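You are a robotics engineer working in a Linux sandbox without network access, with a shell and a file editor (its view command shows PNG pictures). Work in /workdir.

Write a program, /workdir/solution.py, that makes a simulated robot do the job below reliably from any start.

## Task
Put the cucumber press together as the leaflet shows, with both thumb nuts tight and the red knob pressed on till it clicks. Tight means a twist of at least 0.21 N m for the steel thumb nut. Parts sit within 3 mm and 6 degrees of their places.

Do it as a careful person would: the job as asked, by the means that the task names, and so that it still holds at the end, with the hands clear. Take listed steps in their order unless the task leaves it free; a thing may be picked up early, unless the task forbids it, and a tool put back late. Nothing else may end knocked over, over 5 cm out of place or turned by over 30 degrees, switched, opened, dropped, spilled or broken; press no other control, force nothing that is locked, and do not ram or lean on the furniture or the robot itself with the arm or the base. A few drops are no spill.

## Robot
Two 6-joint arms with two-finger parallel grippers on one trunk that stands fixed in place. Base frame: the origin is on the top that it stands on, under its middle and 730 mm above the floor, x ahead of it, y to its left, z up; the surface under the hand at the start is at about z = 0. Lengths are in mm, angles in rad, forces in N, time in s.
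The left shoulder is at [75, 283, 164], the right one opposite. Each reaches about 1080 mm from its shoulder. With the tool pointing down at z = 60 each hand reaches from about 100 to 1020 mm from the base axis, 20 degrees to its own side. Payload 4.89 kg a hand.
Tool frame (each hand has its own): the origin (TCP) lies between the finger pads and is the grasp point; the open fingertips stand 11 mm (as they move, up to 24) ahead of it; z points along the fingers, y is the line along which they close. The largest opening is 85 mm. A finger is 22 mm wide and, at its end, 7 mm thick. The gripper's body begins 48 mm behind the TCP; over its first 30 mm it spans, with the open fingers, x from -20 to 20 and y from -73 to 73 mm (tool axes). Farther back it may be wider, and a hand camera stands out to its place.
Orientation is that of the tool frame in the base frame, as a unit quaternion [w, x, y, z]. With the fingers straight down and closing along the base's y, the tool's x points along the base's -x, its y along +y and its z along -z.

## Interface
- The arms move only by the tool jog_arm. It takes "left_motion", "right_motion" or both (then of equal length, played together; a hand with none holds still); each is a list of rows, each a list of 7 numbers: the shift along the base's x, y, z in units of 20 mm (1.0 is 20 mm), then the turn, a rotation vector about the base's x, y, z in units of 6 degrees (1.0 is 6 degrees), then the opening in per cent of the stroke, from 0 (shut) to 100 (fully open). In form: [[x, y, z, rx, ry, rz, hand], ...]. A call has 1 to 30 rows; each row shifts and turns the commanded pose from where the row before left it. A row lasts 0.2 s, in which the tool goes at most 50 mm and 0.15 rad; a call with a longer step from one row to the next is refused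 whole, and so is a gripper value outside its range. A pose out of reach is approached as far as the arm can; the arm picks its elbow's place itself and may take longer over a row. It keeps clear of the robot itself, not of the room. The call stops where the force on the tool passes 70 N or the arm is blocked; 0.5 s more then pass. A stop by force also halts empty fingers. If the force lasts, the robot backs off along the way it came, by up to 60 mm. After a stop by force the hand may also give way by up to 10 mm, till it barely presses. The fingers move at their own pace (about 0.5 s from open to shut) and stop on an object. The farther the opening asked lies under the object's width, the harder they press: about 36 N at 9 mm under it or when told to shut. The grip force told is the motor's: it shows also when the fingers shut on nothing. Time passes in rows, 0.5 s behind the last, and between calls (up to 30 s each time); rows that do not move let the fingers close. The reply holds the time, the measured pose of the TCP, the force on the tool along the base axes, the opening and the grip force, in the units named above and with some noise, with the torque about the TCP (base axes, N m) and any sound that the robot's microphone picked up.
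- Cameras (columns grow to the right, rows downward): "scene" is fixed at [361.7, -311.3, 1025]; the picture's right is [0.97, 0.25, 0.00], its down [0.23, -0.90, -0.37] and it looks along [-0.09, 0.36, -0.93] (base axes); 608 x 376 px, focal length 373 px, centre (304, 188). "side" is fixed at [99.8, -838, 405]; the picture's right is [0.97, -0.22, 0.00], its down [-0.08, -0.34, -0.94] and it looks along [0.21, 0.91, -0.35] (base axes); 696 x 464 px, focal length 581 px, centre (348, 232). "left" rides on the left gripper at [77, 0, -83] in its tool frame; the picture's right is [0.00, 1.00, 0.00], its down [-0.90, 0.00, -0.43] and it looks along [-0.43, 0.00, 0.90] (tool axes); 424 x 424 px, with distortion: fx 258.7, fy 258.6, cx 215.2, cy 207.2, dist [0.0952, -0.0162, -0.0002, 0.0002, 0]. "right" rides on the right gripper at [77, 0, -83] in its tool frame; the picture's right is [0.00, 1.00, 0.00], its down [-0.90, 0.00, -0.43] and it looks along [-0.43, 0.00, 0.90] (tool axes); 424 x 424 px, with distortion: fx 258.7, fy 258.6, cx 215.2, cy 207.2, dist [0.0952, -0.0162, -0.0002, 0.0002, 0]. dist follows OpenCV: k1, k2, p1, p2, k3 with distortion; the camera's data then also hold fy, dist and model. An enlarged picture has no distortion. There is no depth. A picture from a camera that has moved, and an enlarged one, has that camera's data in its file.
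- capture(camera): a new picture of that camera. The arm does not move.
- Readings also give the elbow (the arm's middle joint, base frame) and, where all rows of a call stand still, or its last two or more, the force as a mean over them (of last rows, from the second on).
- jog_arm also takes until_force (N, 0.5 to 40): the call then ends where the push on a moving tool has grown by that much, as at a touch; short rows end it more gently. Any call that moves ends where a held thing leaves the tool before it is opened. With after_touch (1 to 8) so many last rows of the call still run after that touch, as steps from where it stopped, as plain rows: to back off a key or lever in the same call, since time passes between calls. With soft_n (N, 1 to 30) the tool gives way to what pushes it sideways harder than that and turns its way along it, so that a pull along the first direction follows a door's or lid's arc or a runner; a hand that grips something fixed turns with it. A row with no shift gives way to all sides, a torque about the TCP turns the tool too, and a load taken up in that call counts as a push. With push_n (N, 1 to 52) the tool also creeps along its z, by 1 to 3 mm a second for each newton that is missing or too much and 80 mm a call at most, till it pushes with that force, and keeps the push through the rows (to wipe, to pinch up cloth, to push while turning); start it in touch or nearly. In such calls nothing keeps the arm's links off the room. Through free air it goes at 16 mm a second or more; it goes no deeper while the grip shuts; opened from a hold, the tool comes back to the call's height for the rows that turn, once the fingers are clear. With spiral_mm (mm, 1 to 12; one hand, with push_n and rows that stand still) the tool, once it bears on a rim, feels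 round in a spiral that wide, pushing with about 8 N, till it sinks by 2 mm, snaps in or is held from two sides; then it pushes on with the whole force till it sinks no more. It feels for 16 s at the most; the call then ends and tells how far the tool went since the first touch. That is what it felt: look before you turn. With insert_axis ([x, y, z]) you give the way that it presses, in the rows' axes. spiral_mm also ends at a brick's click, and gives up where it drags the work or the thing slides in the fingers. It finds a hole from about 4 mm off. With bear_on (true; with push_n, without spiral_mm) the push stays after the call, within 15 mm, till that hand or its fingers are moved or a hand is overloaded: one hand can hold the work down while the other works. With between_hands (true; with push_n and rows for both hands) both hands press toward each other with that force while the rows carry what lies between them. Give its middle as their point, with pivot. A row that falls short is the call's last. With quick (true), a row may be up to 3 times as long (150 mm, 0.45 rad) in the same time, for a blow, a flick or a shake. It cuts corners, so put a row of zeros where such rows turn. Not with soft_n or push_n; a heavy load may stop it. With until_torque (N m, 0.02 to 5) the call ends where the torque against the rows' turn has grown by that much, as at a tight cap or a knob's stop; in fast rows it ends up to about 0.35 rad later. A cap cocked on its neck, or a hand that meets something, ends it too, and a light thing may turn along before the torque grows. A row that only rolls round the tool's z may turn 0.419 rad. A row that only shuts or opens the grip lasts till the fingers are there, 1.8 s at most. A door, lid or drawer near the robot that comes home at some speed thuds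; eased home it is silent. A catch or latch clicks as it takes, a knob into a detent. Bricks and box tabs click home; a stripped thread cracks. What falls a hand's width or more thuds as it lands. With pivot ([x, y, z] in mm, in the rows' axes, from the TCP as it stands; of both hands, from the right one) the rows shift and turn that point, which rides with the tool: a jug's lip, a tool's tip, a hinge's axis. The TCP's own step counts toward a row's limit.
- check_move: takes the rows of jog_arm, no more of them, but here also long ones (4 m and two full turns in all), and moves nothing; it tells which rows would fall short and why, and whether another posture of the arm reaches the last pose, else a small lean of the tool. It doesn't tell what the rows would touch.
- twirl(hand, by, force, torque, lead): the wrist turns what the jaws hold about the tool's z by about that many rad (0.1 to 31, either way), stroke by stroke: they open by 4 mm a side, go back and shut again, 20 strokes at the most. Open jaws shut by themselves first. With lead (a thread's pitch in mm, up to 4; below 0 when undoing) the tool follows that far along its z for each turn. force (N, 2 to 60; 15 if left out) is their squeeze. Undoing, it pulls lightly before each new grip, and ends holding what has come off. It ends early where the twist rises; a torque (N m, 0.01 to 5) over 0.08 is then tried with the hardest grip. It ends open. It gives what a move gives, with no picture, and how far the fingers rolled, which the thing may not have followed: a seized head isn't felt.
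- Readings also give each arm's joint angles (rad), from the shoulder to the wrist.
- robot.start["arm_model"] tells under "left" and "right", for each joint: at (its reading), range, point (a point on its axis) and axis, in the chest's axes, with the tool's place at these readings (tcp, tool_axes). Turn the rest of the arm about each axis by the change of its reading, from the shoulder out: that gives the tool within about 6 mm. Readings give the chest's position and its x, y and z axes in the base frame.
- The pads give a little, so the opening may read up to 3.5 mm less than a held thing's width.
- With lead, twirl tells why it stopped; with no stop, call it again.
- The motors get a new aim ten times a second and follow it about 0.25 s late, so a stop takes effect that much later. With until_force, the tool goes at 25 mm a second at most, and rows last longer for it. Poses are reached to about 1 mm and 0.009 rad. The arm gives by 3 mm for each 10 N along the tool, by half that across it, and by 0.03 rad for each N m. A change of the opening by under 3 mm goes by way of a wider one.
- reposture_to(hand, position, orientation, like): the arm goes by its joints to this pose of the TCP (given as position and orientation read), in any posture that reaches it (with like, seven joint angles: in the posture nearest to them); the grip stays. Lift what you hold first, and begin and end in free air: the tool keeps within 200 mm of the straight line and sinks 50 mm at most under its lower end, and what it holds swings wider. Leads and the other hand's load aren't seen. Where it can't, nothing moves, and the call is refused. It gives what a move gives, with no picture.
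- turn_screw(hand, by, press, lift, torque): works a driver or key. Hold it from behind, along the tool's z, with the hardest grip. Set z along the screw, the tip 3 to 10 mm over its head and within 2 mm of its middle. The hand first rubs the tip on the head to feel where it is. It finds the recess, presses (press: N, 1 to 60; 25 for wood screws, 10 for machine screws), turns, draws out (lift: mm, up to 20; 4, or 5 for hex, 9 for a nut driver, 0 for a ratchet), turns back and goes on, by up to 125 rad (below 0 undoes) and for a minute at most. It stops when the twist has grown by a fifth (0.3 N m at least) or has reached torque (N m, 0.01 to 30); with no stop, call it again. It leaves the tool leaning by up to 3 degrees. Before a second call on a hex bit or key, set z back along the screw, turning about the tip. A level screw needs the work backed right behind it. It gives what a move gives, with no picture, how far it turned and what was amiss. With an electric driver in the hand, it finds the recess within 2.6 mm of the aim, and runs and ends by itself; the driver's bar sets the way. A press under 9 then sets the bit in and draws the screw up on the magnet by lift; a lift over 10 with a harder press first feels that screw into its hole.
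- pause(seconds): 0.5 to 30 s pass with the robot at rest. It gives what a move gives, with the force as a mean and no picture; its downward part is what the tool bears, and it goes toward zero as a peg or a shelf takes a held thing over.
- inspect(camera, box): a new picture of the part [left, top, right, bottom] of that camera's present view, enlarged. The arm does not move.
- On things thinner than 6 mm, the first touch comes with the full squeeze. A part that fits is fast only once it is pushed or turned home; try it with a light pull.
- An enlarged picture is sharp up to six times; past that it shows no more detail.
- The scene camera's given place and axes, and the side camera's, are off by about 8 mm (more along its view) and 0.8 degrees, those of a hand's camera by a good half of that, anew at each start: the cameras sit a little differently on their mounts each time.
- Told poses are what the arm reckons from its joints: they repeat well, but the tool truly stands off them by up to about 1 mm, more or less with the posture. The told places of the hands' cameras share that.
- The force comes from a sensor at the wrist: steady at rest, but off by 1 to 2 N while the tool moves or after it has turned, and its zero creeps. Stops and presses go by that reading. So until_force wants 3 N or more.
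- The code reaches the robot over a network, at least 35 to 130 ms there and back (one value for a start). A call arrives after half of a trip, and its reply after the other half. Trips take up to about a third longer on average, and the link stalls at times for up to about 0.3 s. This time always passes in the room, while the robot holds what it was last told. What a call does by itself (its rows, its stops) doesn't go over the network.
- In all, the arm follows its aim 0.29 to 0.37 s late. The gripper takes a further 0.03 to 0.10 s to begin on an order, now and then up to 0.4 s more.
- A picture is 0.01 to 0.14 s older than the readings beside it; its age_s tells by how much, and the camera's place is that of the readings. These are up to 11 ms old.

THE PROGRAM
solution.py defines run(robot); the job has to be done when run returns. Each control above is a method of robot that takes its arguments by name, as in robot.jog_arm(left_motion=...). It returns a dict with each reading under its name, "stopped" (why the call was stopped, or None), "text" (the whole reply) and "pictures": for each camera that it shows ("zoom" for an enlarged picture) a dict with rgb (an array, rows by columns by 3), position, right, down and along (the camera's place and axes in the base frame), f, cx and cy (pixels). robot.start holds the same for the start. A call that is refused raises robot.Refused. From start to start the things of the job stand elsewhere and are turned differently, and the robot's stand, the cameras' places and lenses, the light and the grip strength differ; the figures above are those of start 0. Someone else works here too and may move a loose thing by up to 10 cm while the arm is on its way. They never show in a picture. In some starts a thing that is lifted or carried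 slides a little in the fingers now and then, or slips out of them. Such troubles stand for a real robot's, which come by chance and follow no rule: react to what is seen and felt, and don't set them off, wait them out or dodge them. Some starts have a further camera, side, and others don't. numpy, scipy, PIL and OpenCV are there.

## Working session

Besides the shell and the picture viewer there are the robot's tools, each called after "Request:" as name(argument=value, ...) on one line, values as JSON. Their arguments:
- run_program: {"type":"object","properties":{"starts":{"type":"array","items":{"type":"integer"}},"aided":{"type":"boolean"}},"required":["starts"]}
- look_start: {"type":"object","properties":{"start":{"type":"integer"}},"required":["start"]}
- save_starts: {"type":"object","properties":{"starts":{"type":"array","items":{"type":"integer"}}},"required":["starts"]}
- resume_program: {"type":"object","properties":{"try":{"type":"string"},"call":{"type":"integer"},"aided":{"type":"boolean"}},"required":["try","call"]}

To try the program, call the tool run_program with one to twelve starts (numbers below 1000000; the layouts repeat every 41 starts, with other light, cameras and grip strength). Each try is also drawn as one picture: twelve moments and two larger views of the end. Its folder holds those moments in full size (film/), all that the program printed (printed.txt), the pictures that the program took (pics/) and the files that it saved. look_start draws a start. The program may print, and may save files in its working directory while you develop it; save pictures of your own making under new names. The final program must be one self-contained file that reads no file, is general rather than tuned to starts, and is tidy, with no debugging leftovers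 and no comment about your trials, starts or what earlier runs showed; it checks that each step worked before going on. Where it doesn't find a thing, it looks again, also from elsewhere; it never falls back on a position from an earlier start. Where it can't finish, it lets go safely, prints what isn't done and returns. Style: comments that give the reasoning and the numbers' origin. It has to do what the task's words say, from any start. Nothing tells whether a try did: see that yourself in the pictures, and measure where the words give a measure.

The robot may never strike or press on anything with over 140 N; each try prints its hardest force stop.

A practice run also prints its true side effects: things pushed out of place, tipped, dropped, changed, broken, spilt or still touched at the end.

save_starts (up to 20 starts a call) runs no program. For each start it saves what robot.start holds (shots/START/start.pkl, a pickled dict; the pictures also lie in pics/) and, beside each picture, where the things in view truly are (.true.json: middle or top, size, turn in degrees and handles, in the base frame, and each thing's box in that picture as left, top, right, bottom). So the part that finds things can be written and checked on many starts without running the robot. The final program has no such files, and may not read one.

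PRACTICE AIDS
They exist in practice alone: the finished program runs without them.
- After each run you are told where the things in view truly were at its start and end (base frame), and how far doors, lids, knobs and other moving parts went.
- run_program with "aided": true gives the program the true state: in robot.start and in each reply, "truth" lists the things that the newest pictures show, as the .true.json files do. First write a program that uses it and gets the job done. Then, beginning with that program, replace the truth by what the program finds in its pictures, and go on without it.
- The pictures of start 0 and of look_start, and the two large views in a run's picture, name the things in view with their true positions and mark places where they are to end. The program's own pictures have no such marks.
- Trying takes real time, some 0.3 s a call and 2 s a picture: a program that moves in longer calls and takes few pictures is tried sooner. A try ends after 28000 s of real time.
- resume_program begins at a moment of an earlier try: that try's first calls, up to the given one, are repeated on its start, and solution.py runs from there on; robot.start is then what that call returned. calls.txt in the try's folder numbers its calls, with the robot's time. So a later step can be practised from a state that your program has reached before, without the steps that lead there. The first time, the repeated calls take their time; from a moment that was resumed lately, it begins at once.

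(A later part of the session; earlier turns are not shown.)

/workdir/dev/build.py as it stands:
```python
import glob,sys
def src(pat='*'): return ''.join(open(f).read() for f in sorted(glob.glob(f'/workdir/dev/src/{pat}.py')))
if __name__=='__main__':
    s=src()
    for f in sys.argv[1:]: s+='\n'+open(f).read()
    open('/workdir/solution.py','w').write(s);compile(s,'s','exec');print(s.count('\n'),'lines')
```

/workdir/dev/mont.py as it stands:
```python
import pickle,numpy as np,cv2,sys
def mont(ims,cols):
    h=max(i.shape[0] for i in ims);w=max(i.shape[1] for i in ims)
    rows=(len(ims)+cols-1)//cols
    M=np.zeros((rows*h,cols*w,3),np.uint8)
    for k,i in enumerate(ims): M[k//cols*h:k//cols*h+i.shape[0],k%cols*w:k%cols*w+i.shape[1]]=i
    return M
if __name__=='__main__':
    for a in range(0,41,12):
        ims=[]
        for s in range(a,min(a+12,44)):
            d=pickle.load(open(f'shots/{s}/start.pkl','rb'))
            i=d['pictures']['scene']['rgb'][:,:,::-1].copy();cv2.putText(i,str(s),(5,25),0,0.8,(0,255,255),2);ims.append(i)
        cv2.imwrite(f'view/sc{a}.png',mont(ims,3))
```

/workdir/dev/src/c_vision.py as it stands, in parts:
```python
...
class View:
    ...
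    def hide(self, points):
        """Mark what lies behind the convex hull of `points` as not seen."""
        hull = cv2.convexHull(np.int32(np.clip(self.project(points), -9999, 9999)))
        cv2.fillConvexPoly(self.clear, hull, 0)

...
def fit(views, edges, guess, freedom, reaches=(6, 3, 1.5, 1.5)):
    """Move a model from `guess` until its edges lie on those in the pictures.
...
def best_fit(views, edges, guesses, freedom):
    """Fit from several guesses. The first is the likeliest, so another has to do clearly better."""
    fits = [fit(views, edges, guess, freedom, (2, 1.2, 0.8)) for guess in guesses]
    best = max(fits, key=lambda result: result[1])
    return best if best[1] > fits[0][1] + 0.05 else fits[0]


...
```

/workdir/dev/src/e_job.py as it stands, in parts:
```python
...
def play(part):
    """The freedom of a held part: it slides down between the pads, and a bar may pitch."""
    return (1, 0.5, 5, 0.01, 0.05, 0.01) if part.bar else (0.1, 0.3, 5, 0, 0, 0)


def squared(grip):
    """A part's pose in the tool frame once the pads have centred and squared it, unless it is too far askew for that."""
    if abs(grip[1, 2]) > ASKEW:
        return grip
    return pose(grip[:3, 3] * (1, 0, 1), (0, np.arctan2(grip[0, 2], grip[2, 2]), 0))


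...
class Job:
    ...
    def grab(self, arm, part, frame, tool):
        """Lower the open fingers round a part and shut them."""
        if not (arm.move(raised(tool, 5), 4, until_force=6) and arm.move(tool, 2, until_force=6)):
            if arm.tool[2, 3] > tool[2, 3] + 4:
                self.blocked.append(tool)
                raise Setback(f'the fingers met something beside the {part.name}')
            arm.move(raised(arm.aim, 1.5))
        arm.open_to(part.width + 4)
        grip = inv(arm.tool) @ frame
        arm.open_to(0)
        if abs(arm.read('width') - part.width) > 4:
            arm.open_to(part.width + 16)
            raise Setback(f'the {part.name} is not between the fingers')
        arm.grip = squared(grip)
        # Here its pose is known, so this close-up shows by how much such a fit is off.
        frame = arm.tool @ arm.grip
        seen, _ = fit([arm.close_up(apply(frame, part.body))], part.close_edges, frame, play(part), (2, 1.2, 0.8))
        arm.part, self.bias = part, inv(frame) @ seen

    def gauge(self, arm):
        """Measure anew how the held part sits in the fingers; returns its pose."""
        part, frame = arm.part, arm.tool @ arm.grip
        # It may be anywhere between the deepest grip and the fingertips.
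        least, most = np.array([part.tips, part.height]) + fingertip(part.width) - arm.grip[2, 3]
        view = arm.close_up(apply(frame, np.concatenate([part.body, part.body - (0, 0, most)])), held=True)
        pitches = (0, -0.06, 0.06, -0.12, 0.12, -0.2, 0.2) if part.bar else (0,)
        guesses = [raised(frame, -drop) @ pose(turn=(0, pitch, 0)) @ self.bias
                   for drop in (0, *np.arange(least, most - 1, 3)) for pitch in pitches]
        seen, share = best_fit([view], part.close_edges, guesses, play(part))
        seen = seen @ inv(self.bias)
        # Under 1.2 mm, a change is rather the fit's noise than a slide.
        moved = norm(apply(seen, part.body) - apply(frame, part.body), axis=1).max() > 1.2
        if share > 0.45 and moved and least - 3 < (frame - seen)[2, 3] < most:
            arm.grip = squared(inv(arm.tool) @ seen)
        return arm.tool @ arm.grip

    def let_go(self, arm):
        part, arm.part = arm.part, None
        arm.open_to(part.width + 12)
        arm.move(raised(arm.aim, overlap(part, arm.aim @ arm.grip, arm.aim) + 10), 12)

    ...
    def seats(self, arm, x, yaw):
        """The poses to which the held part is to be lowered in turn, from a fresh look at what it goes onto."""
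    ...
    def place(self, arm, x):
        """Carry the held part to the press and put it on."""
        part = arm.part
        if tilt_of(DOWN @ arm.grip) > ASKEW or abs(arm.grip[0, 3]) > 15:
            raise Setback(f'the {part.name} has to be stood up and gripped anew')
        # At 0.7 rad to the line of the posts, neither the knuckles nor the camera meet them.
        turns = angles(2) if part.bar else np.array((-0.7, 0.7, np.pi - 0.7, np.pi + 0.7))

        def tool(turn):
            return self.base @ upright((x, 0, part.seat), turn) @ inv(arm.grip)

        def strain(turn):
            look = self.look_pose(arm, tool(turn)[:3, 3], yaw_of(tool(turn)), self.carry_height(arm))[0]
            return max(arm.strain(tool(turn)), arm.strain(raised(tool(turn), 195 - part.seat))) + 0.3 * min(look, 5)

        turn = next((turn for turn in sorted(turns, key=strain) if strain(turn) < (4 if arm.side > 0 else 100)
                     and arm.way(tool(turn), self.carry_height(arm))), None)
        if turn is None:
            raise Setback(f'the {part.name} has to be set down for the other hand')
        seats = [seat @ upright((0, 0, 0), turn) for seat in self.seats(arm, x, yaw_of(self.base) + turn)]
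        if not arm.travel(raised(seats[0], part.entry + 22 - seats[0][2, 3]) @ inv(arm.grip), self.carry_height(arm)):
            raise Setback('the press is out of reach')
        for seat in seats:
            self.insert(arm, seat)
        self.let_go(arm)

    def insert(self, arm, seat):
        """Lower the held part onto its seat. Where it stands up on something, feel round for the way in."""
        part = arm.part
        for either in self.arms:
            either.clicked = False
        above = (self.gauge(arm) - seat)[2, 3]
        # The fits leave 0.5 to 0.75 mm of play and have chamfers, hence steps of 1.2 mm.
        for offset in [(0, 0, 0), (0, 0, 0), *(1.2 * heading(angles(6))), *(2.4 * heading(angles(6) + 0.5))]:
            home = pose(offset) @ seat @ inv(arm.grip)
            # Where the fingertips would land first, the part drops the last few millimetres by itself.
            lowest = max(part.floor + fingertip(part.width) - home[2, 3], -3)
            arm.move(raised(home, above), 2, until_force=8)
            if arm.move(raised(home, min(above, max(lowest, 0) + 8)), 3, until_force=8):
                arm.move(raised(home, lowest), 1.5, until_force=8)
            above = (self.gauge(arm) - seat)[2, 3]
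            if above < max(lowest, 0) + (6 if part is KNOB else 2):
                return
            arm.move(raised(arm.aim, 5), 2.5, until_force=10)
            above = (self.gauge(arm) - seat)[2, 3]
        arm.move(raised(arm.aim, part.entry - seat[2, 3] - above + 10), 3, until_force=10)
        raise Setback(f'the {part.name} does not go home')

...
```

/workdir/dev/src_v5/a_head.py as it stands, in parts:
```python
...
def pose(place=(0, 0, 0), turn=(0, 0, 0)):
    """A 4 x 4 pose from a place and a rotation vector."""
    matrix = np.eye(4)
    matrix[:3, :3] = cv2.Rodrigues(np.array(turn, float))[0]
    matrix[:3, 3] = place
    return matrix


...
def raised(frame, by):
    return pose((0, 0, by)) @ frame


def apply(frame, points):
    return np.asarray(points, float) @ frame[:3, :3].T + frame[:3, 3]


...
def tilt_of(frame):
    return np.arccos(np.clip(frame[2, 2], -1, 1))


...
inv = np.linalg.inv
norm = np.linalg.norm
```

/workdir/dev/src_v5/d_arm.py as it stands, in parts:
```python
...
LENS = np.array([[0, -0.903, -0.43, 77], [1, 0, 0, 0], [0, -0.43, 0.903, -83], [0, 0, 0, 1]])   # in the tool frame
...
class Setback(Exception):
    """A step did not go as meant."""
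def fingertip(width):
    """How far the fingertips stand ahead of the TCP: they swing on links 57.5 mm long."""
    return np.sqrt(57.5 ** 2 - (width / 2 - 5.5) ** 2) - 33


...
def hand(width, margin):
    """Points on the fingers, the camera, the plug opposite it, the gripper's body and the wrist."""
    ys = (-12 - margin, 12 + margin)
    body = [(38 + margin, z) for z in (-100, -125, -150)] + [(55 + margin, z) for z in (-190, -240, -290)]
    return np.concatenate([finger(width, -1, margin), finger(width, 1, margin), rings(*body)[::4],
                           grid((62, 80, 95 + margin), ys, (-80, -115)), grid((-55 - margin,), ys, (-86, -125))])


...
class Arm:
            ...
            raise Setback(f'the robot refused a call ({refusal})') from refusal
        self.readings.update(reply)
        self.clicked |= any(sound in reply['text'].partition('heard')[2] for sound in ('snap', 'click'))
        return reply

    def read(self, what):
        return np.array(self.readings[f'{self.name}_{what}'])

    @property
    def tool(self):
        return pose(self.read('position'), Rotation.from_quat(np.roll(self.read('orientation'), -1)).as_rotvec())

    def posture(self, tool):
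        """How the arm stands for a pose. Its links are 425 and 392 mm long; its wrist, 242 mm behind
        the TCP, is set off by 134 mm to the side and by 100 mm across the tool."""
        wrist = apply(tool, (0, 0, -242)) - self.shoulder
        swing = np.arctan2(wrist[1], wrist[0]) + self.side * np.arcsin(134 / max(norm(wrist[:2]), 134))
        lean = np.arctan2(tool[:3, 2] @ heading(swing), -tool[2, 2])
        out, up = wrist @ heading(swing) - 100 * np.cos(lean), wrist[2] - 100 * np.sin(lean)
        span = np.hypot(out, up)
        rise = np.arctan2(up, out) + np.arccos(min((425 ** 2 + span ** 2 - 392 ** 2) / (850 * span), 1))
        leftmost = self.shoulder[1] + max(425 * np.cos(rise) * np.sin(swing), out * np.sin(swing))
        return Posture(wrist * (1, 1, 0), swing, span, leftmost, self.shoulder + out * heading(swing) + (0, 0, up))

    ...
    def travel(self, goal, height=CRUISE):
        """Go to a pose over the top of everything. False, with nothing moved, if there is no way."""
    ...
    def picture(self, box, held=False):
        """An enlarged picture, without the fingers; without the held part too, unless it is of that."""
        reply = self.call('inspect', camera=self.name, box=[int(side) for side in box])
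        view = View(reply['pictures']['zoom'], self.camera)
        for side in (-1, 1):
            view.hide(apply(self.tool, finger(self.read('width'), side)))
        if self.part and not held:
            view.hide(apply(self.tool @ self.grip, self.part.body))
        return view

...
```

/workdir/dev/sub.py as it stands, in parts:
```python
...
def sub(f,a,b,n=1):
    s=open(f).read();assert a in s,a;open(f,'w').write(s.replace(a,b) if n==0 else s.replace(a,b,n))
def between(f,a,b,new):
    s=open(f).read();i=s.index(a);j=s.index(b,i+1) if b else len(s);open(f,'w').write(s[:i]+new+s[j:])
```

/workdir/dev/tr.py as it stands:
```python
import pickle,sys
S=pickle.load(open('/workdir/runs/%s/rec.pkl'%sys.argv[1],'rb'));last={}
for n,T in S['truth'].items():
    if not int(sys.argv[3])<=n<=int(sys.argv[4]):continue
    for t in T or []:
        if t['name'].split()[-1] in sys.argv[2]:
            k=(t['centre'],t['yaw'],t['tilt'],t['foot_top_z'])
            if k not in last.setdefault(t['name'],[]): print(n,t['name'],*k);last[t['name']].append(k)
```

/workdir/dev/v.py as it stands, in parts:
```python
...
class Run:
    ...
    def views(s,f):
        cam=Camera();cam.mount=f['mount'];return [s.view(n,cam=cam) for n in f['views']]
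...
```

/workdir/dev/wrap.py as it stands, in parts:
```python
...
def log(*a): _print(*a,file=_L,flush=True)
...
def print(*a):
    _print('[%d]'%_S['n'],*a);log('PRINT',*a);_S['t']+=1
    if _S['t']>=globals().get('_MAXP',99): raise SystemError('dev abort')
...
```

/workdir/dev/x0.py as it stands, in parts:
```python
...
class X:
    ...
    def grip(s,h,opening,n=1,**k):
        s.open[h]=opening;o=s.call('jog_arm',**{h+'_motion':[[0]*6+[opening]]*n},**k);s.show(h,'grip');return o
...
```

View /tmp/m.png

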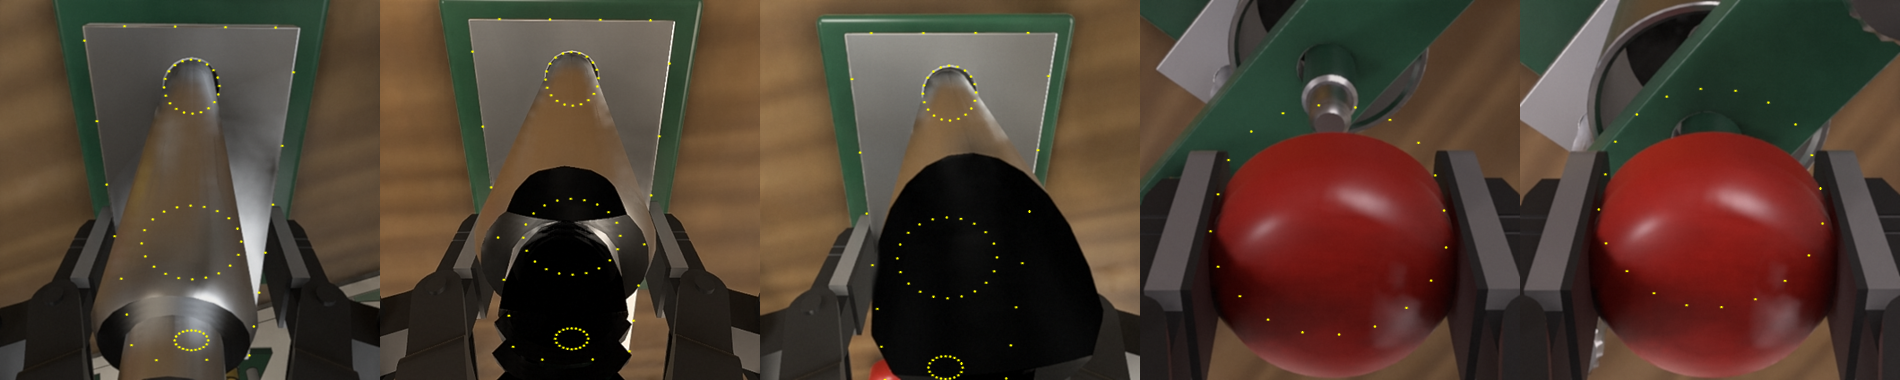

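```bash
cd /workdir; dev/L 030_start65 868 890 170 | grep -v "FIT"; python3 dev/tr.py 030_start65 knob 868 896; python3 - <<'E'
import glob,re
for f in sorted(glob.glob('runs/02[0-9]_*/log.txt')+glob.glob('runs/030_*/log.txt')):
    for l in open(f):
        m=re.match(r'\s+FIT gauge (\w+) \[(.*?)\] q([\d.]+).*ERR \[(.*?)\] (.*)',l)
        if m and not ('030_start63' in f):
            e=list(map(float,m[4].split()))
            if abs(e[2])>3 or abs(e[0])>2.2 or abs(e[1])>2.2: print(f[5:-8],m[1],m[2],m[3],e,m[5])
E
```

```text
868 1203s l travel<pick<persist n10 [409.7,-54.4,60.5] F [-0.4,-0.2,2.0] M [0.01,-0.07,-0.06] w 58.3 0.1 
 GRASP knob left lean 0.00 roll 0.18
870 1205s l move<grab<grab<pick n8 [410.1,-55.0,29.5] F [0.3,-0.2,0.4] M [0.04,0.04,0.02] w 58.3 0.0 
871 1207s l move<grab<grab<pick n3 [409.8,-55.0,24.3] F [-0.3,-0.2,-0.5] M [0.02,-0.06,-0.01] w 58.3 0.1 
872 1208s l open_to<grab<grab<pick n1 [409.9,-55.0,24.3] F [-0.2,-0.3,-0.7] M [0.03,-0.02,-0.02] w 46.5 0.0 
873 1210s l open_to<grab<grab<pick n1 [409.9,-55.0,24.6] F [0.4,-0.2,-0.9] M [0.04,0.08,-0.04] w 41.5 32.1 
875 1211s l move<pick<persist n4 [409.8,-54.5,60.2] F [-0.3,0.4,-1.3] M [-0.06,-0.03,-0.01] w 41.5 32.7 
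878 1215s l travel<look_over<find_base n15 [331.7,-188.3,224.5] F [0.5,-0.5,-2.8] M [0.07,0.11,0.0] w 41.5 32.2 
882 1218s l travel<place<persist n7 [294.2,-120.3,214.2] F [0.4,-0.4,-2.7] M [0.05,0.07,0.01] w 41.5 32.0 
884 1219s l move<insert<place n1 [294.2,-120.2,214.2] F [-0.3,-0.1,-0.2] M [0.01,-0.04,0.0] w 41.5 31.8 
885 1222s l move<insert<place n9 [294.1,-120.4,189.3] F [0.2,0.2,-0.8] M [-0.01,0.02,0.0] w 41.5 32.7 
886 1224s l move<insert<place n8 [294.1,-120.9,177.5] F [-0.1,0.4,-0.5] M [-0.07,0.02,0.0] w 41.5 31.7 
888 1225s l open_to<let_go<place<persist n1 [294.1,-120.9,177.5] F [0.5,0.1,0.0] M [-0.02,0.08,0.01] w 53.9 0.0 
889 1227s l move<let_go<place n3 [294.1,-120.8,212.0] F [0.6,-0.4,0.0] M [0.03,0.09,-0.02] w 53.9 0.1 
869 palm knob [409.0, -55.0, 13.0] -75.0 0 [0.0, 26.0]
874 palm knob [410.0, -55.0, 13.0] -75.0 0 [0.0, 26.0]
879 palm knob [331.0, -188.0, 222.0] -104.0 0 [209.0, 235.0]
883 palm knob [294.0, -120.0, 212.0] -105.0 0 [199.0, 225.0]
887 palm knob [294.0, -121.0, 175.0] -105.0 0 [162.0, 188.0]
892 palm knob [294.0, -121.0, 171.0] -105.0 0 [158.0, 184.0]
020_start11 NUT 427 0.70 [0.4, 1.2, 3.2] tilt 1/0.0
021_start12 PLUNGER 352 0.61 [-0.1, 1.0, 25.7] tilt 0/0.1
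021_start12 PLUNGER 355 0.48 [0.1, 1.0, 32.3] tilt 0/0.1
021_start12 PLUNGER 357 0.70 [0.5, 0.7, 38.2] tilt 0/0.1
021_start12 PLUNGER 360 0.69 [-0.2, 1.3, 39.2] tilt 0/0.1
021_start12 PLUNGER 362 0.69 [0.3, 0.7, 38.2] tilt 0/0.1
021_start12 PLUNGER 365 0.68 [-0.1, 1.3, 39.0] tilt 0/0.1
021_start12 PLUNGER 367 0.65 [0.9, 0.8, 38.1] tilt 0/0.1
021_start12 PLUNGER 370 0.68 [0.3, 0.9, 39.2] tilt 0/0.1
021_start12 PLUNGER 372 0.70 [0.3, 1.7, 37.7] tilt 0/0.1
021_start12 PLUNGER 375 0.67 [0.5, 1.3, 39.0] tilt 0/0.1
021_start12 PLUNGER 377 0.67 [-0.3, 0.7, 38.2] tilt 0/0.1
021_start12 PLUNGER 380 0.67 [-0.3, 1.7, 39.4] tilt 0/0.1
021_start12 PLUNGER 382 0.64 [0.1, 1.1, 38.3] tilt 1/0.1
021_start12 PLUNGER 385 0.64 [0.2, 1.6, 39.5] tilt 0/0.1
021_start12 PLUNGER 387 0.71 [-0.2, 1.3, 38.1] tilt 1/0.1
021_start12 PLUNGER 390 0.64 [0.6, 1.8, 39.2] tilt 0/0.1
021_start12 PLUNGER 392 0.72 [-0.4, 1.1, 38.3] tilt 0/0.1
021_start12 PLUNGER 395 0.66 [-0.1, 0.7, 39.0] tilt 0/0.1
021_start12 PLUNGER 397 0.69 [0.7, 1.7, 37.7] tilt 0/0.1
021_start12 PLUNGER 400 0.63 [0.7, 1.7, 38.6] tilt 1/0.3
021_start12 PLUNGER 402 0.65 [0.4, 1.1, 37.9] tilt 1/0.3
021_start12 PLUNGER 405 0.63 [-0.2, 0.9, 39.0] tilt 0/0.3
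021_start12 PLUNGER 407 0.65 [-0.4, 1.5, 38.1] tilt 0/0.3
021_start12 PLUNGER 410 0.64 [-0.2, 1.2, 39.5] tilt 1/0.4
021_start12 PLUNGER 412 0.66 [0.0, 0.8, 38.5] tilt 1/0.3
021_start12 PLUNGER 415 0.55 [0.4, 0.7, 38.9] tilt 1/0.0
021_start12 PLUNGER 417 0.71 [0.1, 0.6, 39.2] tilt 1/0.1
021_start12 PLUNGER 420 0.59 [0.4, 1.9, 38.8] tilt 0/0.0
021_start12 PLUNGER 422 0.61 [0.0, 1.3, 38.4] tilt 0/0.1
021_start12 PLUNGER 426 0.35 [-0.5, 1.3, 41.8] tilt 0/0.1
022_start16 NUT 438 0.87 [-2.7, 0.2, 3.5] tilt 0/0.2
022_start16 NUT 442 0.96 [-2.4, -0.1, 2.6] tilt 0/0.2
022_start16 NUT 444 0.85 [-2.6, -0.1, 3.1] tilt 0/0.2
022_start16 NUT 448 0.99 [-1.8, 0.1, 3.1] tilt 0/0.2
022_start16 NUT 450 0.69 [-1.9, 0.3, 3.2] tilt 0/0.2
022_start16 NUT 454 0.83 [-2.2, 0.2, 3.1] tilt 0/0.2
022_start16 NUT 460 0.91 [-1.8, 0.0, 3.1] tilt 0/0.2
022_start16 NUT 468 0.62 [-2.3, 0.4, 2.9] tilt 0/0.2
022_start16 NUT 472 0.64 [-2.4, 0.4, 3.0] tilt 0/0.2
022_start16 NUT 474 0.99 [-2.7, -0.0, 3.2] tilt 0/0.2
022_start16 NUT 478 0.97 [-2.4, -0.1, 2.8] tilt 0/0.2
022_start16 NUT 480 0.89 [-2.6, 0.3, 3.6] tilt 0/0.2
022_start16 NUT 486 0.98 [-2.2, 0.4, 3.7] tilt 0/0.2
022_start16 NUT 490 0.92 [-2.4, -0.1, 3.0] tilt 0/0.2
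022_start16 NUT 492 1.00 [-2.5, -0.2, 3.4] tilt 0/0.2
022_start16 NUT 496 0.63 [-2.3, 0.6, 3.1] tilt 0/0.2
022_start16 NUT 498 0.63 [-2.4, 0.8, 3.1] tilt 0/0.2
022_start16 NUT 502 0.66 [-1.9, 0.5, 3.7] tilt 0/0.1
022_start16 NUT 504 0.65 [-1.7, 0.5, 3.3] tilt 0/0.2
022_start16 NUT 508 0.73 [-2.7, 0.9, 3.3] tilt 0/0.2
022_start16 NUT 510 0.73 [-2.6, 0.9, 3.2] tilt 0/0.2
022_start16 NUT 514 0.64 [-2.4, 0.6, 3.4] tilt 0/0.2
022_start16 NUT 516 0.99 [-2.4, 0.2, 3.1] tilt 0/0.2
022_start16 NUT 520 0.92 [-2.6, -0.5, 2.8] tilt 0/0.2
022_start16 NUT 522 0.92 [-1.8, -0.2, 3.6] tilt 0/0.2
022_start16 NUT 526 0.98 [-1.5, 1.6, 3.4] tilt 0/0.2
022_start27 SHELF 139 0.45 [-0.1, -0.4, 6.3] tilt 0/9.2
029_start52 NUT 347 0.99 [0.4, 1.7, 3.3] tilt 1/0.2
029_start52 NUT 351 0.98 [0.5, 0.8, 3.6] tilt 1/0.2
029_start52 NUT 353 0.99 [0.3, 0.8, 3.1] tilt 1/0.2
029_start52 NUT 359 0.99 [0.3, 1.5, 3.7] tilt 1/0.2
029_start52 NUT 365 0.98 [0.6, 1.4, 3.4] tilt 1/0.2
029_start52 NUT 369 0.99 [0.8, 1.6, 3.9] tilt 0/0.2
029_start52 NUT 371 0.99 [0.5, 1.7, 3.8] tilt 0/0.2
029_start52 NUT 377 0.99 [0.3, 0.8, 3.1] tilt 0/0.2
029_start52 NUT 381 0.99 [0.5, 1.4, 3.1] tilt 0/0.2
029_start52 NUT 383 0.99 [0.4, 1.1, 3.5] tilt 0/0.2
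029_start52 NUT 389 0.99 [-0.1, 1.7, 3.1] tilt 0/0.2
029_start52 NUT 393 0.99 [0.7, 1.5, 3.5] tilt 0/0.1
029_start52 NUT 399 0.99 [0.8, 1.0, 3.5] tilt 0/0.2
029_start52 NUT 401 0.99 [0.7, 0.8, 3.1] tilt 0/0.2
029_start52 NUT 405 1.00 [0.3, 1.2, 3.4] tilt 0/0.2
029_start52 NUT 407 0.99 [0.2, 1.1, 3.2] tilt 0/0.2
029_start52 NUT 425 0.99 [0.7, 1.5, 3.4] tilt 0/0.2
029_start60 SHELF 158 0.36 [-1.1, -0.3, 3.4] tilt 0/3.9
029_start64 KNOB 684 0.78 [0.3, -1.7, -6.5] tilt 1/0.2
030_start61 NUT 695 0.95 [1.9, 2.3, -2.3] tilt 0/0.2
030_start65 KNOB 883 0.21 [-0.1, 0.2, -9.5] tilt 0/0.2
030_start65 KNOB 887 0.32 [-0.2, 0.6, -15.6] tilt 0/0.2
```

```bash
cd /workdir; dev/L 029_start52 326 362 170 | grep -v "open_to\|check"; python3 dev/tr.py 029_start52 nut 326 362 | grep -v "8.0\] " | head -12; dev/L 030_start61 676 705 170 | grep "FIT\|RECOG"
```

```text
327 484s l move<grab<grab<pick n6 [264.5,-416.5,32.5] F [-0.2,-0.2,0.1] M [0.04,-0.03,0.0] w 46.5 0.0 
328 485s l move<grab<grab<pick n3 [264.4,-416.6,27.7] F [0.3,-0.5,0.5] M [0.07,0.03,0.01] w 46.5 0.1 
 FIT grab NUT [331] q0.99 [ 264.6 -416.3 0.4] d [-0. -0.1 -0.6] [ 0. 0. -0.] ERR [-0.4 -1.3 0.4] tilt 0/0.1
332 489s l move<pick<persist n3 [264.3,-416.6,52.0] F [0.6,-0.3,-1.3] M [0.03,0.07,-0.03] w 29.9 42.3 
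335 497s l travel<look_over<find_base n30 [142.0,-186.1,224.9] F [-6.1,-1.4,5.8] M [0.22,-0.9,-0.03] w 29.9 41.8 
336 499s l travel<look_over<find_base n4 [137.1,-177.0,224.6] F [-5.8,-1.1,5.7] M [0.16,-0.87,-0.02] w 29.9 42.9 
 FIT find_base BASE [337] q0.83 [187.7 -61.3 0. ] d [-3.5 -1.3 0. ] [ 0. 0. -0.2] ERR [-2.3 -3.3 0.5] tilt 0/0.0
 FIT find_base BASE [337] q0.82 [190. -59.4 0. ] d [-0.6 -1.5 0. ] [ 0. 0. -0.4] ERR [-0. -1.4 0.5] tilt 0/0.0
 FIT sight STUDS [338] q0.94 [190.1 -58.6 0. ] d [0.6 0.4 0. ] [0. 0. 0.] ERR [ 0.1 -0.6 0.5] tilt 0/0.0
340 502s l travel<place<persist n7 [146.3,-99.9,201.6] F [-5.9,-1.4,5.6] M [0.19,-0.84,-0.02] w 29.9 42.9 
 FIT gauge NUT [341] q0.98 [ 146.6 -100.3 176.3] d [0. 0.3 2.1] [ 0. -0. -0.] ERR [0.6 0.8 2.3] tilt 1/0.2
342 503s l move<insert<place n1 [146.3,-100.0,201.5] F [0.0,0.1,-0.7] M [-0.02,-0.01,0.0] w 29.9 42.8 
343 505s l move<insert<place n8 [146.4,-99.9,180.6] F [-0.2,0.4,0.4] M [0.03,0.0,0.01] w 29.9 42.9 
344 507s l move<insert<place n8 [146.3,-99.1,179.5] F [0.4,1.0,0.1] M [0.05,0.03,0.0] w 29.9 43.2 5 TOUCH
 FIT gauge NUT [345] q0.98 [146.6 -99.4 154.9] d [0. 0.3 0.6] [ 0. 0. -0.] ERR [0.6 1.6 2.9] tilt 1/0.2
346 509s l move<insert<place n3 [146.2,-100.0,185.0] F [0.2,0.5,-1.5] M [-0.06,0.04,-0.01] w 29.9 43.0 
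 FIT gauge NUT [347] q0.99 [ 146.4 -100.4 160.3] d [0. 0.2 0.6] [ 0. -0. -0.] ERR [0.4 1.7 3.3] tilt 1/0.2
348 510s l move<insert<place n1 [146.3,-100.1,184.9] F [0.0,0.0,-0.6] M [0.01,0.01,-0.01] w 29.9 42.7 
349 511s l move<insert<place n2 [146.2,-99.9,180.7] F [-1.1,0.6,1.8] M [0.03,-0.15,0.01] w 29.9 42.4 
350 513s l move<insert<place n8 [146.4,-98.9,179.6] F [0.7,1.2,-0.2] M [0.05,0.0,-0.01] w 29.9 42.9 5 TOUCH
 FIT gauge NUT [351] q0.98 [146.6 -99.2 154.6] d [0. 0.1 0.3] [ 0. 0. -0.] ERR [0.5 0.8 3.6] tilt 1/0.2
352 514s l move<insert<place n3 [146.0,-99.8,184.9] F [0.1,0.4,-0.8] M [-0.07,0.02,-0.02] w 29.9 42.9 
 FIT gauge NUT [353] q0.99 [ 146.3 -100.2 160.1] d [0. 0.3 0.5] [ 0. -0. -0.] ERR [0.3 0.8 3.1] tilt 1/0.2
354 516s l move<insert<place n1 [147.0,-100.1,185.6] F [-0.2,0.1,-0.4] M [-0.01,-0.03,0.0] w 29.9 43.2 
355 517s l move<insert<place n2 [146.8,-99.9,180.7] F [0.0,0.2,1.1] M [0.03,0.02,0.02] w 29.9 42.5 
356 518s l move<insert<place n8 [146.9,-100.0,180.7] F [-0.1,-0.1,0.9] M [-0.04,-0.04,0.0] w 29.9 42.5 4 TOUCH
 FIT gauge NUT [357] q0.98 [ 147.2 -100.4 156. ] d [0. 0.3 0.6] [ 0. -0. -0.] ERR [0.2 1.6 3. ] tilt 1/0.2
358 520s l move<insert<place n3 [147.0,-100.1,185.6] F [0.4,0.2,-1.2] M [-0.03,0.05,-0.01] w 29.9 42.8 
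 FIT gauge NUT [359] q0.99 [ 147.3 -100.5 160.7] d [0. 0.3 0.4] [ 0. -0. -0.] ERR [0.3 1.5 3.7] tilt 1/0.2
360 521s l move<insert<place n1 [146.4,-98.6,187.0] F [-0.2,0.0,-0.3] M [0.0,-0.03,0.0] w 29.9 43.3 
361 523s l move<insert<place n2 [146.6,-98.9,180.5] F [-0.4,0.0,-0.2] M [-0.01,-0.05,0.02] w 29.9 43.4 
362 524s l move<insert<place n8 [146.8,-98.5,178.7] F [0.6,-0.2,-1.4] M [0.04,0.09,0.0] w 29.9 42.0 6 TOUCH
 FIT gauge NUT [363] q0.98 [147.1 -98.9 153.7] d [0. 0.3 0.3] [ 0. -0. -0.] ERR [1.1 1.1 2.7] tilt 1/0.2
337 steel thumb nut [137.0, -179.0, 204.0] 27.0 0 [196.0, 212.0]
341 steel thumb nut [146.0, -101.0, 182.0] 27.0 1 [173.0, 190.0]
345 steel thumb nut [146.0, -101.0, 160.0] 26.0 1 [151.0, 168.0]
347 steel thumb nut [146.0, -102.0, 165.0] 26.0 1 [157.0, 173.0]
351 steel thumb nut [146.0, -100.0, 159.0] 26.0 1 [151.0, 168.0]
353 steel thumb nut [146.0, -101.0, 165.0] 26.0 1 [157.0, 173.0]
357 steel thumb nut [147.0, -102.0, 161.0] 26.0 1 [152.0, 169.0]
359 steel thumb nut [147.0, -102.0, 165.0] 26.0 1 [157.0, 174.0]
 FIT pick NUT [680] q0.95 [ 439.7 -420.1 -0.7] d [-0.1 -0.6 0. ] [0. 0. 0.] ERR [-0.3 -0.1 -0.7] tilt 0/0.0
 FIT grab NUT [685] q0.99 [ 439.8 -419.6 0.2] d [-0. 0.3 0.9] [-0. -0. 0.] ERR [-0.2 0.3 0.2] tilt 0/0.0
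 FIT find_base BASE [691] q0.97 [138.7 24.6 0. ] d [-1.6 1.7 0. ] [ 0. 0. -0.7] ERR [-0.3 -0.4 0.5] tilt 0/0.0
 FIT find_base BASE [691] q1.00 [138.7 24.5 0. ] d [-1.7 1.7 0. ] [ 0. 0. -0.7] ERR [-0.3 -0.5 0.5] tilt 0/0.0
 FIT sight STUDS [692] q0.94 [139.6 25.2 0. ] d [ 0.8 -0.9 0. ] [ 0. 0. -0.] ERR [0.6 0.2 0.5] tilt 0/0.0
 FIT gauge NUT [695] q0.95 [143.8 84.3 173.7] d [-0. 0. -2.2] [ 0. 0. -0.] ERR [ 1.9 2.3 -2.3] tilt 0/0.2
 FIT gauge NUT [699] q0.96 [145.1 86.1 144.5] d [-0. 0.2 -0.3] [ 0. -0. 0.] ERR [ 1. 2.2 -2.5] tilt 0/0.3
```

```bash
cd /workdir/dev; cat > g1.py <<'E'
from v import *
from multiprocessing import Pool
exec(src('[de]_*'))
np.set_printoptions(precision=1,suppress=True,linewidth=200)
def one(r):
    R=Run(r);out=[];last=None
    for f in R.fits:
        if f['who']=='grab': last=f;k=0
        if f['who']=='gauge' and f['name']==sys.argv[1]:
            k+=1
            if k>2: continue
            P=globals()[f['name']];V=R.views(f);G=R.views(last)
            t0=G[0].told@inv(LENS);t1=V[0].told@inv(LENS)
            fr=t1@inv(t0)@last['guess']
            key={'STRAINER':'funnel'}.get(f['name'],f['name'].lower())
            T=R.true(f['views'][0],key,fr[:3,3])
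            if not T: continue
            true=apply(inv(fr),T['centre'])-(0,0,P.height/2)
            res=[]
            for free in ((0.1,0.3,5,0,0,0),(3,0.3,5,0,0,0)):
                s,_=fit(G,P.close_edges,last['guess'],free,(2,1.2,.8));b=inv(last['guess'])@s
                s,q=best_fit(V,P.close_edges,[raised(fr,-d)@b for d in (0,-9,-6,-3,3,6,9,12)],free)
                res.append((inv(fr)@s@inv(b))[:3,3])
            out.append((r,f['views'][0],V[0].hand[0],true,*res))
    return out
if __name__=='__main__':
    rs=[d.split('/')[-1] for d in sorted(glob.glob('/workdir/runs/02[289]_*')+glob.glob('/workdir/runs/030_*')) if os.path.exists(d+'/rec.pkl')]
    O=sum(Pool(8).map(one,rs),[])
    for o in O:
        if abs(o[4][2])>1.2 or abs(o[5][0])>0.8: print(*o)
    A=np.array([o[3:] for o in O]);print(len(A))
    for i in (1,2): print(np.round(np.sqrt(((A[:,i]-A[:,0])**2).mean(0)),2).tolist(),np.abs(A[:,i]-A[:,0]).max(0))
E
sed -i '1i import os' g1.py; nproc; python3 g1.py NUT 2>&1 | tail -50
```

```text
2
022_start16 317 l [-0.7  0.9  0.9] [-0.  -0.3 -0.1] [-0.9 -0.3  1. ]
022_start16 438 l [ 2.8 -0.   0.5] [ 0.  -0.   3.5] [-0.9 -0.   4.6]
022_start16 442 l [ 2.6 -0.   1.2] [ 0.  -0.   3.4] [-0.8 -0.   4.5]
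028_start41 518 l [-0.5 -0.8 -0.9] [ 0.  -0.2  1.2] [ 1.1 -0.1 -0.1]
030_start55 461 r [-0.5 -0.7  0.8] [-0.  -0.1  0.1] [-0.9 -0.1  1.1]
030_start57 350 l [-0.  -0.9 -0.8] [-0.  -0.  -0.4] [-0.9 -0.   0.7]
030_start59 491 l [-0.8 -1.2 -0.5] [-0.  -0.  -0.1] [-1.1 -0.1  1.2]
030_start59 495 l [-0.8 -0.8 -4.7] [-0.  -0.  -4.3] [-1.6 -0.1 -2.2]
030_start61 695 r [-3.1  0.   1. ] [-0.  -0.  -2.4] [-2.5  0.1  0.7]
030_start61 699 r [-2.4 -0.7  1.2] [-0.  -0.  -2.3] [-2.5  0.1  0.8]
030_start67 509 l [0.5 1.  1. ] [0.  0.2 1. ] [ 1.   0.2 -0.1]
030_start69 451 r [-0.4 -0.   0.4] [-0.  -0.1  0.2] [-0.8 -0.   1.2]
174
[0.75, 0.49, 0.79] [3.1 1.5 3.5]
[0.78, 0.5, 1.03] [3.7 1.5 4.1]
```

```bash
cd /workdir; for r in "029_start52 341 428" "028_start41 512 610" "022_start16 436 528"; do echo $r; dev/L $r 170 | grep -A1 "move<insert<place n[6-9] " | grep -v "^--" | sed 's/move<insert<place//; s/F .*w//; s/FIT gauge NUT//; s/ d \[.*ERR/ ERR/' | paste - - | cut -c1-170; done
```

```text
029_start52 341 428
343 505s l  n8 [146.4,-99.9,180.6]  29.9 42.9 	344 507s l  n8 [146.3,-99.1,179.5]  29.9 43.2 5 TOUCH
  [345] q0.98 [146.6 -99.4 154.9] ERR [0.6 1.6 2.9] tilt 1/0.2	350 513s l  n8 [146.4,-98.9,179.6]  29.9 42.9 5 TOUCH
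  [351] q0.98 [146.6 -99.2 154.6] ERR [0.5 0.8 3.6] tilt 1/0.2	356 518s l  n8 [146.9,-100.0,180.7]  29.9 42.5 4 TOUCH
  [357] q0.98 [ 147.2 -100.4 156. ] ERR [0.2 1.6 3. ] tilt 1/0.2	362 524s l  n8 [146.8,-98.5,178.7]  29.9 42.0 6 TOUCH
  [363] q0.98 [147.1 -98.9 153.7] ERR [1.1 1.1 2.7] tilt 1/0.2	368 530s l  n8 [146.6,-98.1,176.3]  29.9 43.1 5 TOUCH
  [369] q0.99 [146.8 -98.4 153.9] ERR [0.8 1.6 3.9] tilt 0/0.2	374 536s l  n8 [145.3,-99.8,180.8]  29.9 42.8 6 TOUCH
  [375] q0.99 [ 145.5 -100.2 155.9] ERR [0.4 0.9 2.9] tilt 0/0.2	380 542s l  n8 [145.4,-100.3,180.8]  29.9 43.2 5 TOUCH
  [381] q0.99 [ 145.6 -100.7 156.1] ERR [0.5 1.4 3.1] tilt 0/0.2	386 548s l  n8 [146.7,-101.2,180.8]  29.9 43.1 5 TOUCH
  [387] q0.99 [ 147. -101.6 155.8] ERR [0. 1.4 2.8] tilt 0/0.2	392 555s l  n8 [147.4,-98.2,179.3]  29.9 42.8 5 TOUCH
  [393] q0.99 [147.7 -98.5 154.5] ERR [0.7 1.5 3.5] tilt 0/0.1	398 561s l  n8 [146.7,-97.7,174.3]  29.9 42.9 8 TOUCH
  [399] q0.99 [146.8 -98. 149.5] ERR [0.8 1. 3.5] tilt 0/0.2	404 567s l  n8 [145.1,-98.5,179.5]  29.9 42.9 5 TOUCH
  [405] q1.00 [145.3 -98.8 154.4] ERR [0.3 1.2 3.4] tilt 0/0.2	410 573s l  n8 [144.5,-101.3,180.7]  29.9 42.6 4 TOUCH
  [411] q0.99 [ 144.7 -101.6 155.6] ERR [0.7 1.4 2.6] tilt 0/0.2	416 579s l  n8 [146.2,-102.8,181.0]  29.9 42.7 4 TOUCH
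  [417] q0.99 [ 146.5 -103.1 155.9] ERR [0.4 0.9 2.9] tilt 0/0.2	422 585s l  n8 [148.4,-101.6,180.8]  29.9 42.9 5 TOUCH
  [423] q0.99 [ 148.7 -101.9 155.6] ERR [0.7 1.1 2.6] tilt 0/0.2	
028_start41 512 610
516 701s l  n8 [145.6,-60.3,181.1]  29.6 22.8 	517 703s l  n8 [145.5,-60.5,179.3]  29.6 22.6 6 TOUCH
  [518] q0.84 [145.6 -60.9 154.8] ERR [-0.4 0.1 2.8] tilt 7/0.3	523 709s l  n8 [145.6,-60.3,174.8]  29.3 23.3 8 TOUCH
  [524] q0.55 [145.7 -60.8 149.9] ERR [-0.3 0.2 1.9] tilt 13/0.4	529 714s l  n7 [146.1,-60.1,174.8]  29.3 22.6 7 TOUCH
  [530] q0.51 [146.2 -60.6 149.8] ERR [ 0.1 -0.6 1.8] tilt 13/0.4	535 719s l  n7 [145.8,-59.5,174.7]  29.3 22.7 6 TOUCH
  [536] q0.43 [145.9 -60. 149.7] ERR [-0.2 -0. 1.7] tilt 13/0.4	541 724s l  n7 [145.2,-59.7,174.9]  29.3 22.6 7 TOUCH
  [542] q0.52 [145.3 -60.2 150.4] ERR [-0.7 -0.2 2.4] tilt 13/0.4	547 730s l  n7 [145.1,-60.1,174.7]  29.3 23.0 6 TOUCH
  [548] q0.52 [145.2 -60.6 150.1] ERR [0.1 0.4 2.1] tilt 13/0.4	553 735s l  n7 [145.7,-60.9,176.8]  29.3 22.2 6 TOUCH
  [554] q0.54 [145.8 -61.4 152. ] ERR [-0.3 -0.4 2. ] tilt 13/0.3	559 740s l  n8 [146.4,-61.2,176.7]  29.3 22.8 7 TOUCH
  [560] q0.45 [146.4 -61.7 151.9] ERR [-0.6 -0.7 1.9] tilt 13/0.3	565 745s l  n8 [147.7,-60.0,177.6]  29.3 22.5 7 TOUCH
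  [566] q0.50 [147.7 -60.6 152.6] ERR [-0.3 -0.5 1.6] tilt 13/0.3	571 751s l  n8 [145.9,-59.0,176.2]  29.3 22.8 6 TOUCH
  [572] q0.52 [145.9 -59.7 151.8] ERR [-0.1 0.4 1.8] tilt 12/0.7	577 756s l  n8 [144.6,-59.4,174.6]  29.3 22.9 8 TOUCH
  [578] q0.50 [144.8 -60.1 150.4] ERR [-0.3 -0. 2.4] tilt 12/0.8	583 762s l  n8 [145.0,-61.3,177.4]  29.3 23.0 5 TOUCH
  [584] q0.64 [145.1 -61.9 153.2] ERR [ 0.1 -0.8 2.2] tilt 12/0.5	589 767s l  n8 [145.4,-62.0,177.8]  29.3 22.4 6 TOUCH
  [590] q0.58 [145.4 -62.4 153.7] ERR [-0.6 -0.4 2.7] tilt 13/0.2	595 773s l  n8 [147.4,-61.5,177.4]  29.3 23.0 6 TOUCH
  [596] q0.52 [147.3 -61.9 153.4] ERR [-0.7 0. 2.4] tilt 13/0.1	
022_start16 436 528
440 589s l  n8 [307.6,55.2,179.3]  28.9 34.5 	441 590s l  n8 [307.6,55.2,178.8]  28.9 35.2 5 TOUCH
  [442] q0.96 [307.6 54.9 155.6] ERR [-2.4 -0.1 2.6] tilt 0/0.2	447 595s l  n8 [307.2,55.4,178.7]  28.9 34.8 4 TOUCH
  [448] q0.99 [307.2 55.1 156.1] ERR [-1.8 0.1 3.1] tilt 0/0.2	453 600s l  n8 [308.8,55.4,178.7]  28.9 35.0 4 TOUCH
  [454] q0.83 [308.8 55.2 156.1] ERR [-2.2 0.2 3.1] tilt 0/0.2	459 605s l  n8 [308.2,56.3,178.7]  28.9 34.4 5 TOUCH
  [460] q0.91 [308.2 56. 156.1] ERR [-1.8 0. 3.1] tilt 0/0.2	465 610s l  n8 [307.0,56.3,178.6]  28.9 35.0 5 TOUCH
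  [466] q0.64 [307. 56.2 155.6] ERR [-2. 0.2 2.6] tilt 0/0.2	471 616s l  n8 [306.6,55.5,178.8]  28.9 35.1 4 TOUCH
  [472] q0.64 [306.6 55.4 156. ] ERR [-2.4 0.4 3. ] tilt 0/0.2	477 620s l  n8 [306.6,54.2,178.7]  28.9 35.2 4 TOUCH
  [478] q0.97 [306.6 53.9 155.8] ERR [-2.4 -0.1 2.8] tilt 0/0.2	483 626s l  n8 [308.1,53.8,178.8]  28.9 35.1 4 TOUCH
  [484] q0.66 [308.1 53.7 156. ] ERR [-1.9 0.7 3. ] tilt 0/0.2	489 631s l  n8 [309.6,56.2,178.6]  28.9 34.7 4 TOUCH
  [490] q0.92 [309.6 55.9 156. ] ERR [-2.4 -0.1 3. ] tilt 0/0.2	495 636s l  n8 [307.7,57.7,178.7]  28.9 34.7 5 TOUCH
  [496] q0.63 [307.7 57.6 156.1] ERR [-2.3 0.6 3.1] tilt 0/0.2	501 642s l  n8 [305.1,56.6,176.9]  28.9 34.6 5 TOUCH
  [502] q0.66 [305.1 56.5 154.7] ERR [-1.9 0.5 3.7] tilt 0/0.1	507 647s l  n8 [305.3,54.1,178.5]  28.9 34.9 5 TOUCH
  [508] q0.73 [305.3 53.9 156.3] ERR [-2.7 0.9 3.3] tilt 0/0.2	513 652s l  n8 [307.6,52.7,178.5]  28.9 34.6 4 TOUCH
  [514] q0.64 [307.6 52.6 156.4] ERR [-2.4 0.6 3.4] tilt 0/0.2	519 657s l  n8 [309.4,53.8,178.7]  28.9 35.2 4 TOUCH
  [520] q0.92 [309.4 53.5 155.8] ERR [-2.6 -0.5 2.8] tilt 0/0.2	
```

```bash
cd /workdir && python3 - <<'E'
import sys;sys.path.insert(0,'/workdir/dev')
from sub import *
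f='e_job.py'
between(f,"    def gauge(self, arm):","    def let_go",'''    def gauge(self, arm, pitches=(0, -0.06, 0.06, -0.12, 0.12, -0.2, 0.2)):
        """Measure anew how the held part sits in the fingers. False if it does not show at any of these pitches."""
        part, frame = arm.part, arm.held
        # It may have slid down to the fingertips, or up by a centimetre.
        least, most = np.array([part.tips - 10, part.height]) + fingertip(part.width) - arm.grip[2, 3]
        view = arm.close_up(apply(frame, np.concatenate([part.body, part.body - (0, 0, most)])), held=True)
        guesses = [raised(frame, -drop) @ pose(turn=(0, pitch, 0)) @ self.bias
                   for drop in (0, *np.arange(least, most - 1, 3)) for pitch in (pitches if part.bar else (0,))]
        seen, share = best_fit([view], part.close_edges, guesses, play(part))
        seen = seen @ inv(self.bias)
        # Under 1.2 mm, a change is rather the fit's noise than a slide.
        moved = norm(apply(seen, part.body) - apply(frame, part.body), axis=1).max() > 1.2
        if share > 0.45 and moved and least - 3 < (frame - seen)[2, 3] < most:
            arm.grip = squared(inv(arm.tool) @ seen)
        return share > 0.45

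''')
sub(f,"""        above = (self.gauge(arm) - seat)[2, 3]
        # The fits leave""","""
        def gap():
            self.gauge(arm)
            return (arm.held - seat)[2, 3]

        above = gap()
        # The fits leave""")
sub(f,"above = (self.gauge(arm) - seat)[2, 3]","above = gap()",0)
sub(f,"""        if not arm.travel(raised(seats[0], part.entry""","""        # A bar that has brushed something on its way may have swung far round between the pads.
        if part.bar and not self.gauge(arm) and self.gauge(arm, np.arange(-1.3, 1.3, 0.05)):
            raise Setback(f'the {part.name} has turned in the fingers')
        if not arm.travel(raised(seats[0], part.entry""")
sub('d_arm.py',"""    def posture(self, tool):""","""    @property
    def held(self):
        return self.tool @ self.grip

    def posture(self, tool):""")
sub('d_arm.py',"view.hide(apply(self.tool @ self.grip, self.part.body))","view.hide(apply(self.held, self.part.body))")
sub(f,"""        frame = arm.tool @ arm.grip
        seen, _ =""","""        frame = arm.held
        seen, _ =""")
E
grep -n "tool @ arm.grip\|gauge" dev/src/*.py
cd dev; cat > g2.py <<'E'
# replay gauge on recorded views with the current code
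import os
from v import *
from multiprocessing import Pool
exec(src('[de]_*'))
np.set_printoptions(precision=1,suppress=True,linewidth=200)
class A:
    held=Arm.held
    def close_up(s,*a,**k): return s.v
class J: pass
def one(r):
    R=Run(r);out=[];a=A();j=J()
    for f in R.fits:
        if f['who']=='grab':
            G=R.views(f);a.part=globals()[f['name']];a.grip=inv(G[0].told@inv(LENS))@f['guess'];j.bias=inv(f['guess'])@f['frame'];k=0
        if f['who']=='gauge':
            k+=1
            if k>4: continue
            P=a.part;a.v=R.views(f)[0];a.tool=a.v.told@inv(LENS)
            ok=Job.gauge(j,a)
            if k==1 and P.bar and not ok: ok=('wide',Job.gauge(j,a,np.arange(-1.3,1.3,0.05)))
            T=R.true(f['views'][0],{'STRAINER':'funnel'}.get(f['name'],f['name'].lower()),a.held[:3,3])
            if not T: continue
            e=apply(a.held,(0,0,P.height/2))-T['centre'];t=np.degrees(tilt_of(a.held))
            if abs(e[2])>2.2 or abs(t-T['tilt'])>2 or (k==1 and ok is not np.True_): print(r,f['name'],f['views'],ok,e,round(t,1),T['tilt'],flush=True)
if __name__=='__main__':
    rs=[d.split('/')[-1] for p in sys.argv[1:] for d in sorted(glob.glob('/workdir/runs/%s*'%p)) if os.path.exists(d+'/rec.pkl')]
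    Pool(2).map(one,rs)
E
timeout 570 python3 g2.py 029 030 2>&1 | tail -40
```

```text
dev/src/e_job.py:307:    def gauge(self, arm, pitches=(0, -0.06, 0.06, -0.12, 0.12, -0.2, 0.2)):
dev/src/e_job.py:340:        body = apply(tool @ arm.grip, part.body)
dev/src/e_job.py:418:        if part.bar and not self.gauge(arm) and self.gauge(arm, np.arange(-1.3, 1.3, 0.05)):
dev/src/e_job.py:433:            self.gauge(arm)
029_start52 SHELF [149] True [-0.5 -0.1 11.1] 10.5 1
029_start54 SHELF [144] True [ 0.  -0.4  8. ] 10.1 0
029_start64 STRAINER [215] True [ 0.7 -0.1 -2.2] 0.3 0
029_start64 STRAINER [219] True [ 1.1  0.4 -2.4] 0.3 0
030_start53 NUT [537] True [-0.5 -0.6 -0.3] 0.0 3
030_start53 NUT [539] True [-0.  -0.5  0.7] 0.5 3
030_start53 NUT [543] True [-0.3 -0.2  0.1] 0.0 3
030_start55 SHELF [145] True [-0.1 -0.1  7.6] 6.9 0
030_start61 YOKE [483] True [-0.4  0.6 -2.3] 0.8 0
030_start61 YOKE [484] True [-0.4  0.6 -2.4] 0.2 0
030_start61 NUT [695] True [ 2.1  2.3 -3.4] 1.1 0
030_start61 NUT [699] True [ 1.1  2.2 -3.6] 1.0 0
030_start63 YOKE [291] ('wide', np.True_) [6.  6.1 4.3] 48.0 55
030_start63 YOKE [295] True [7.2 6.3 0.3] 48.4 54
030_start63 YOKE [297] True [7.  6.3 0.6] 48.8 54
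030_start67 NUT [509] True [-0.9 -0.7 -1. ] 0.0 6
030_start67 NUT [511] True [ 0.1 -1.2 -0.8] 0.0 6
030_start67 NUT [515] True [-0.5 -1.  -1.2] 0.4 6
030_start63 YOKE [301] True [ 9.4  8.6 -7.5] 49.4 53
```

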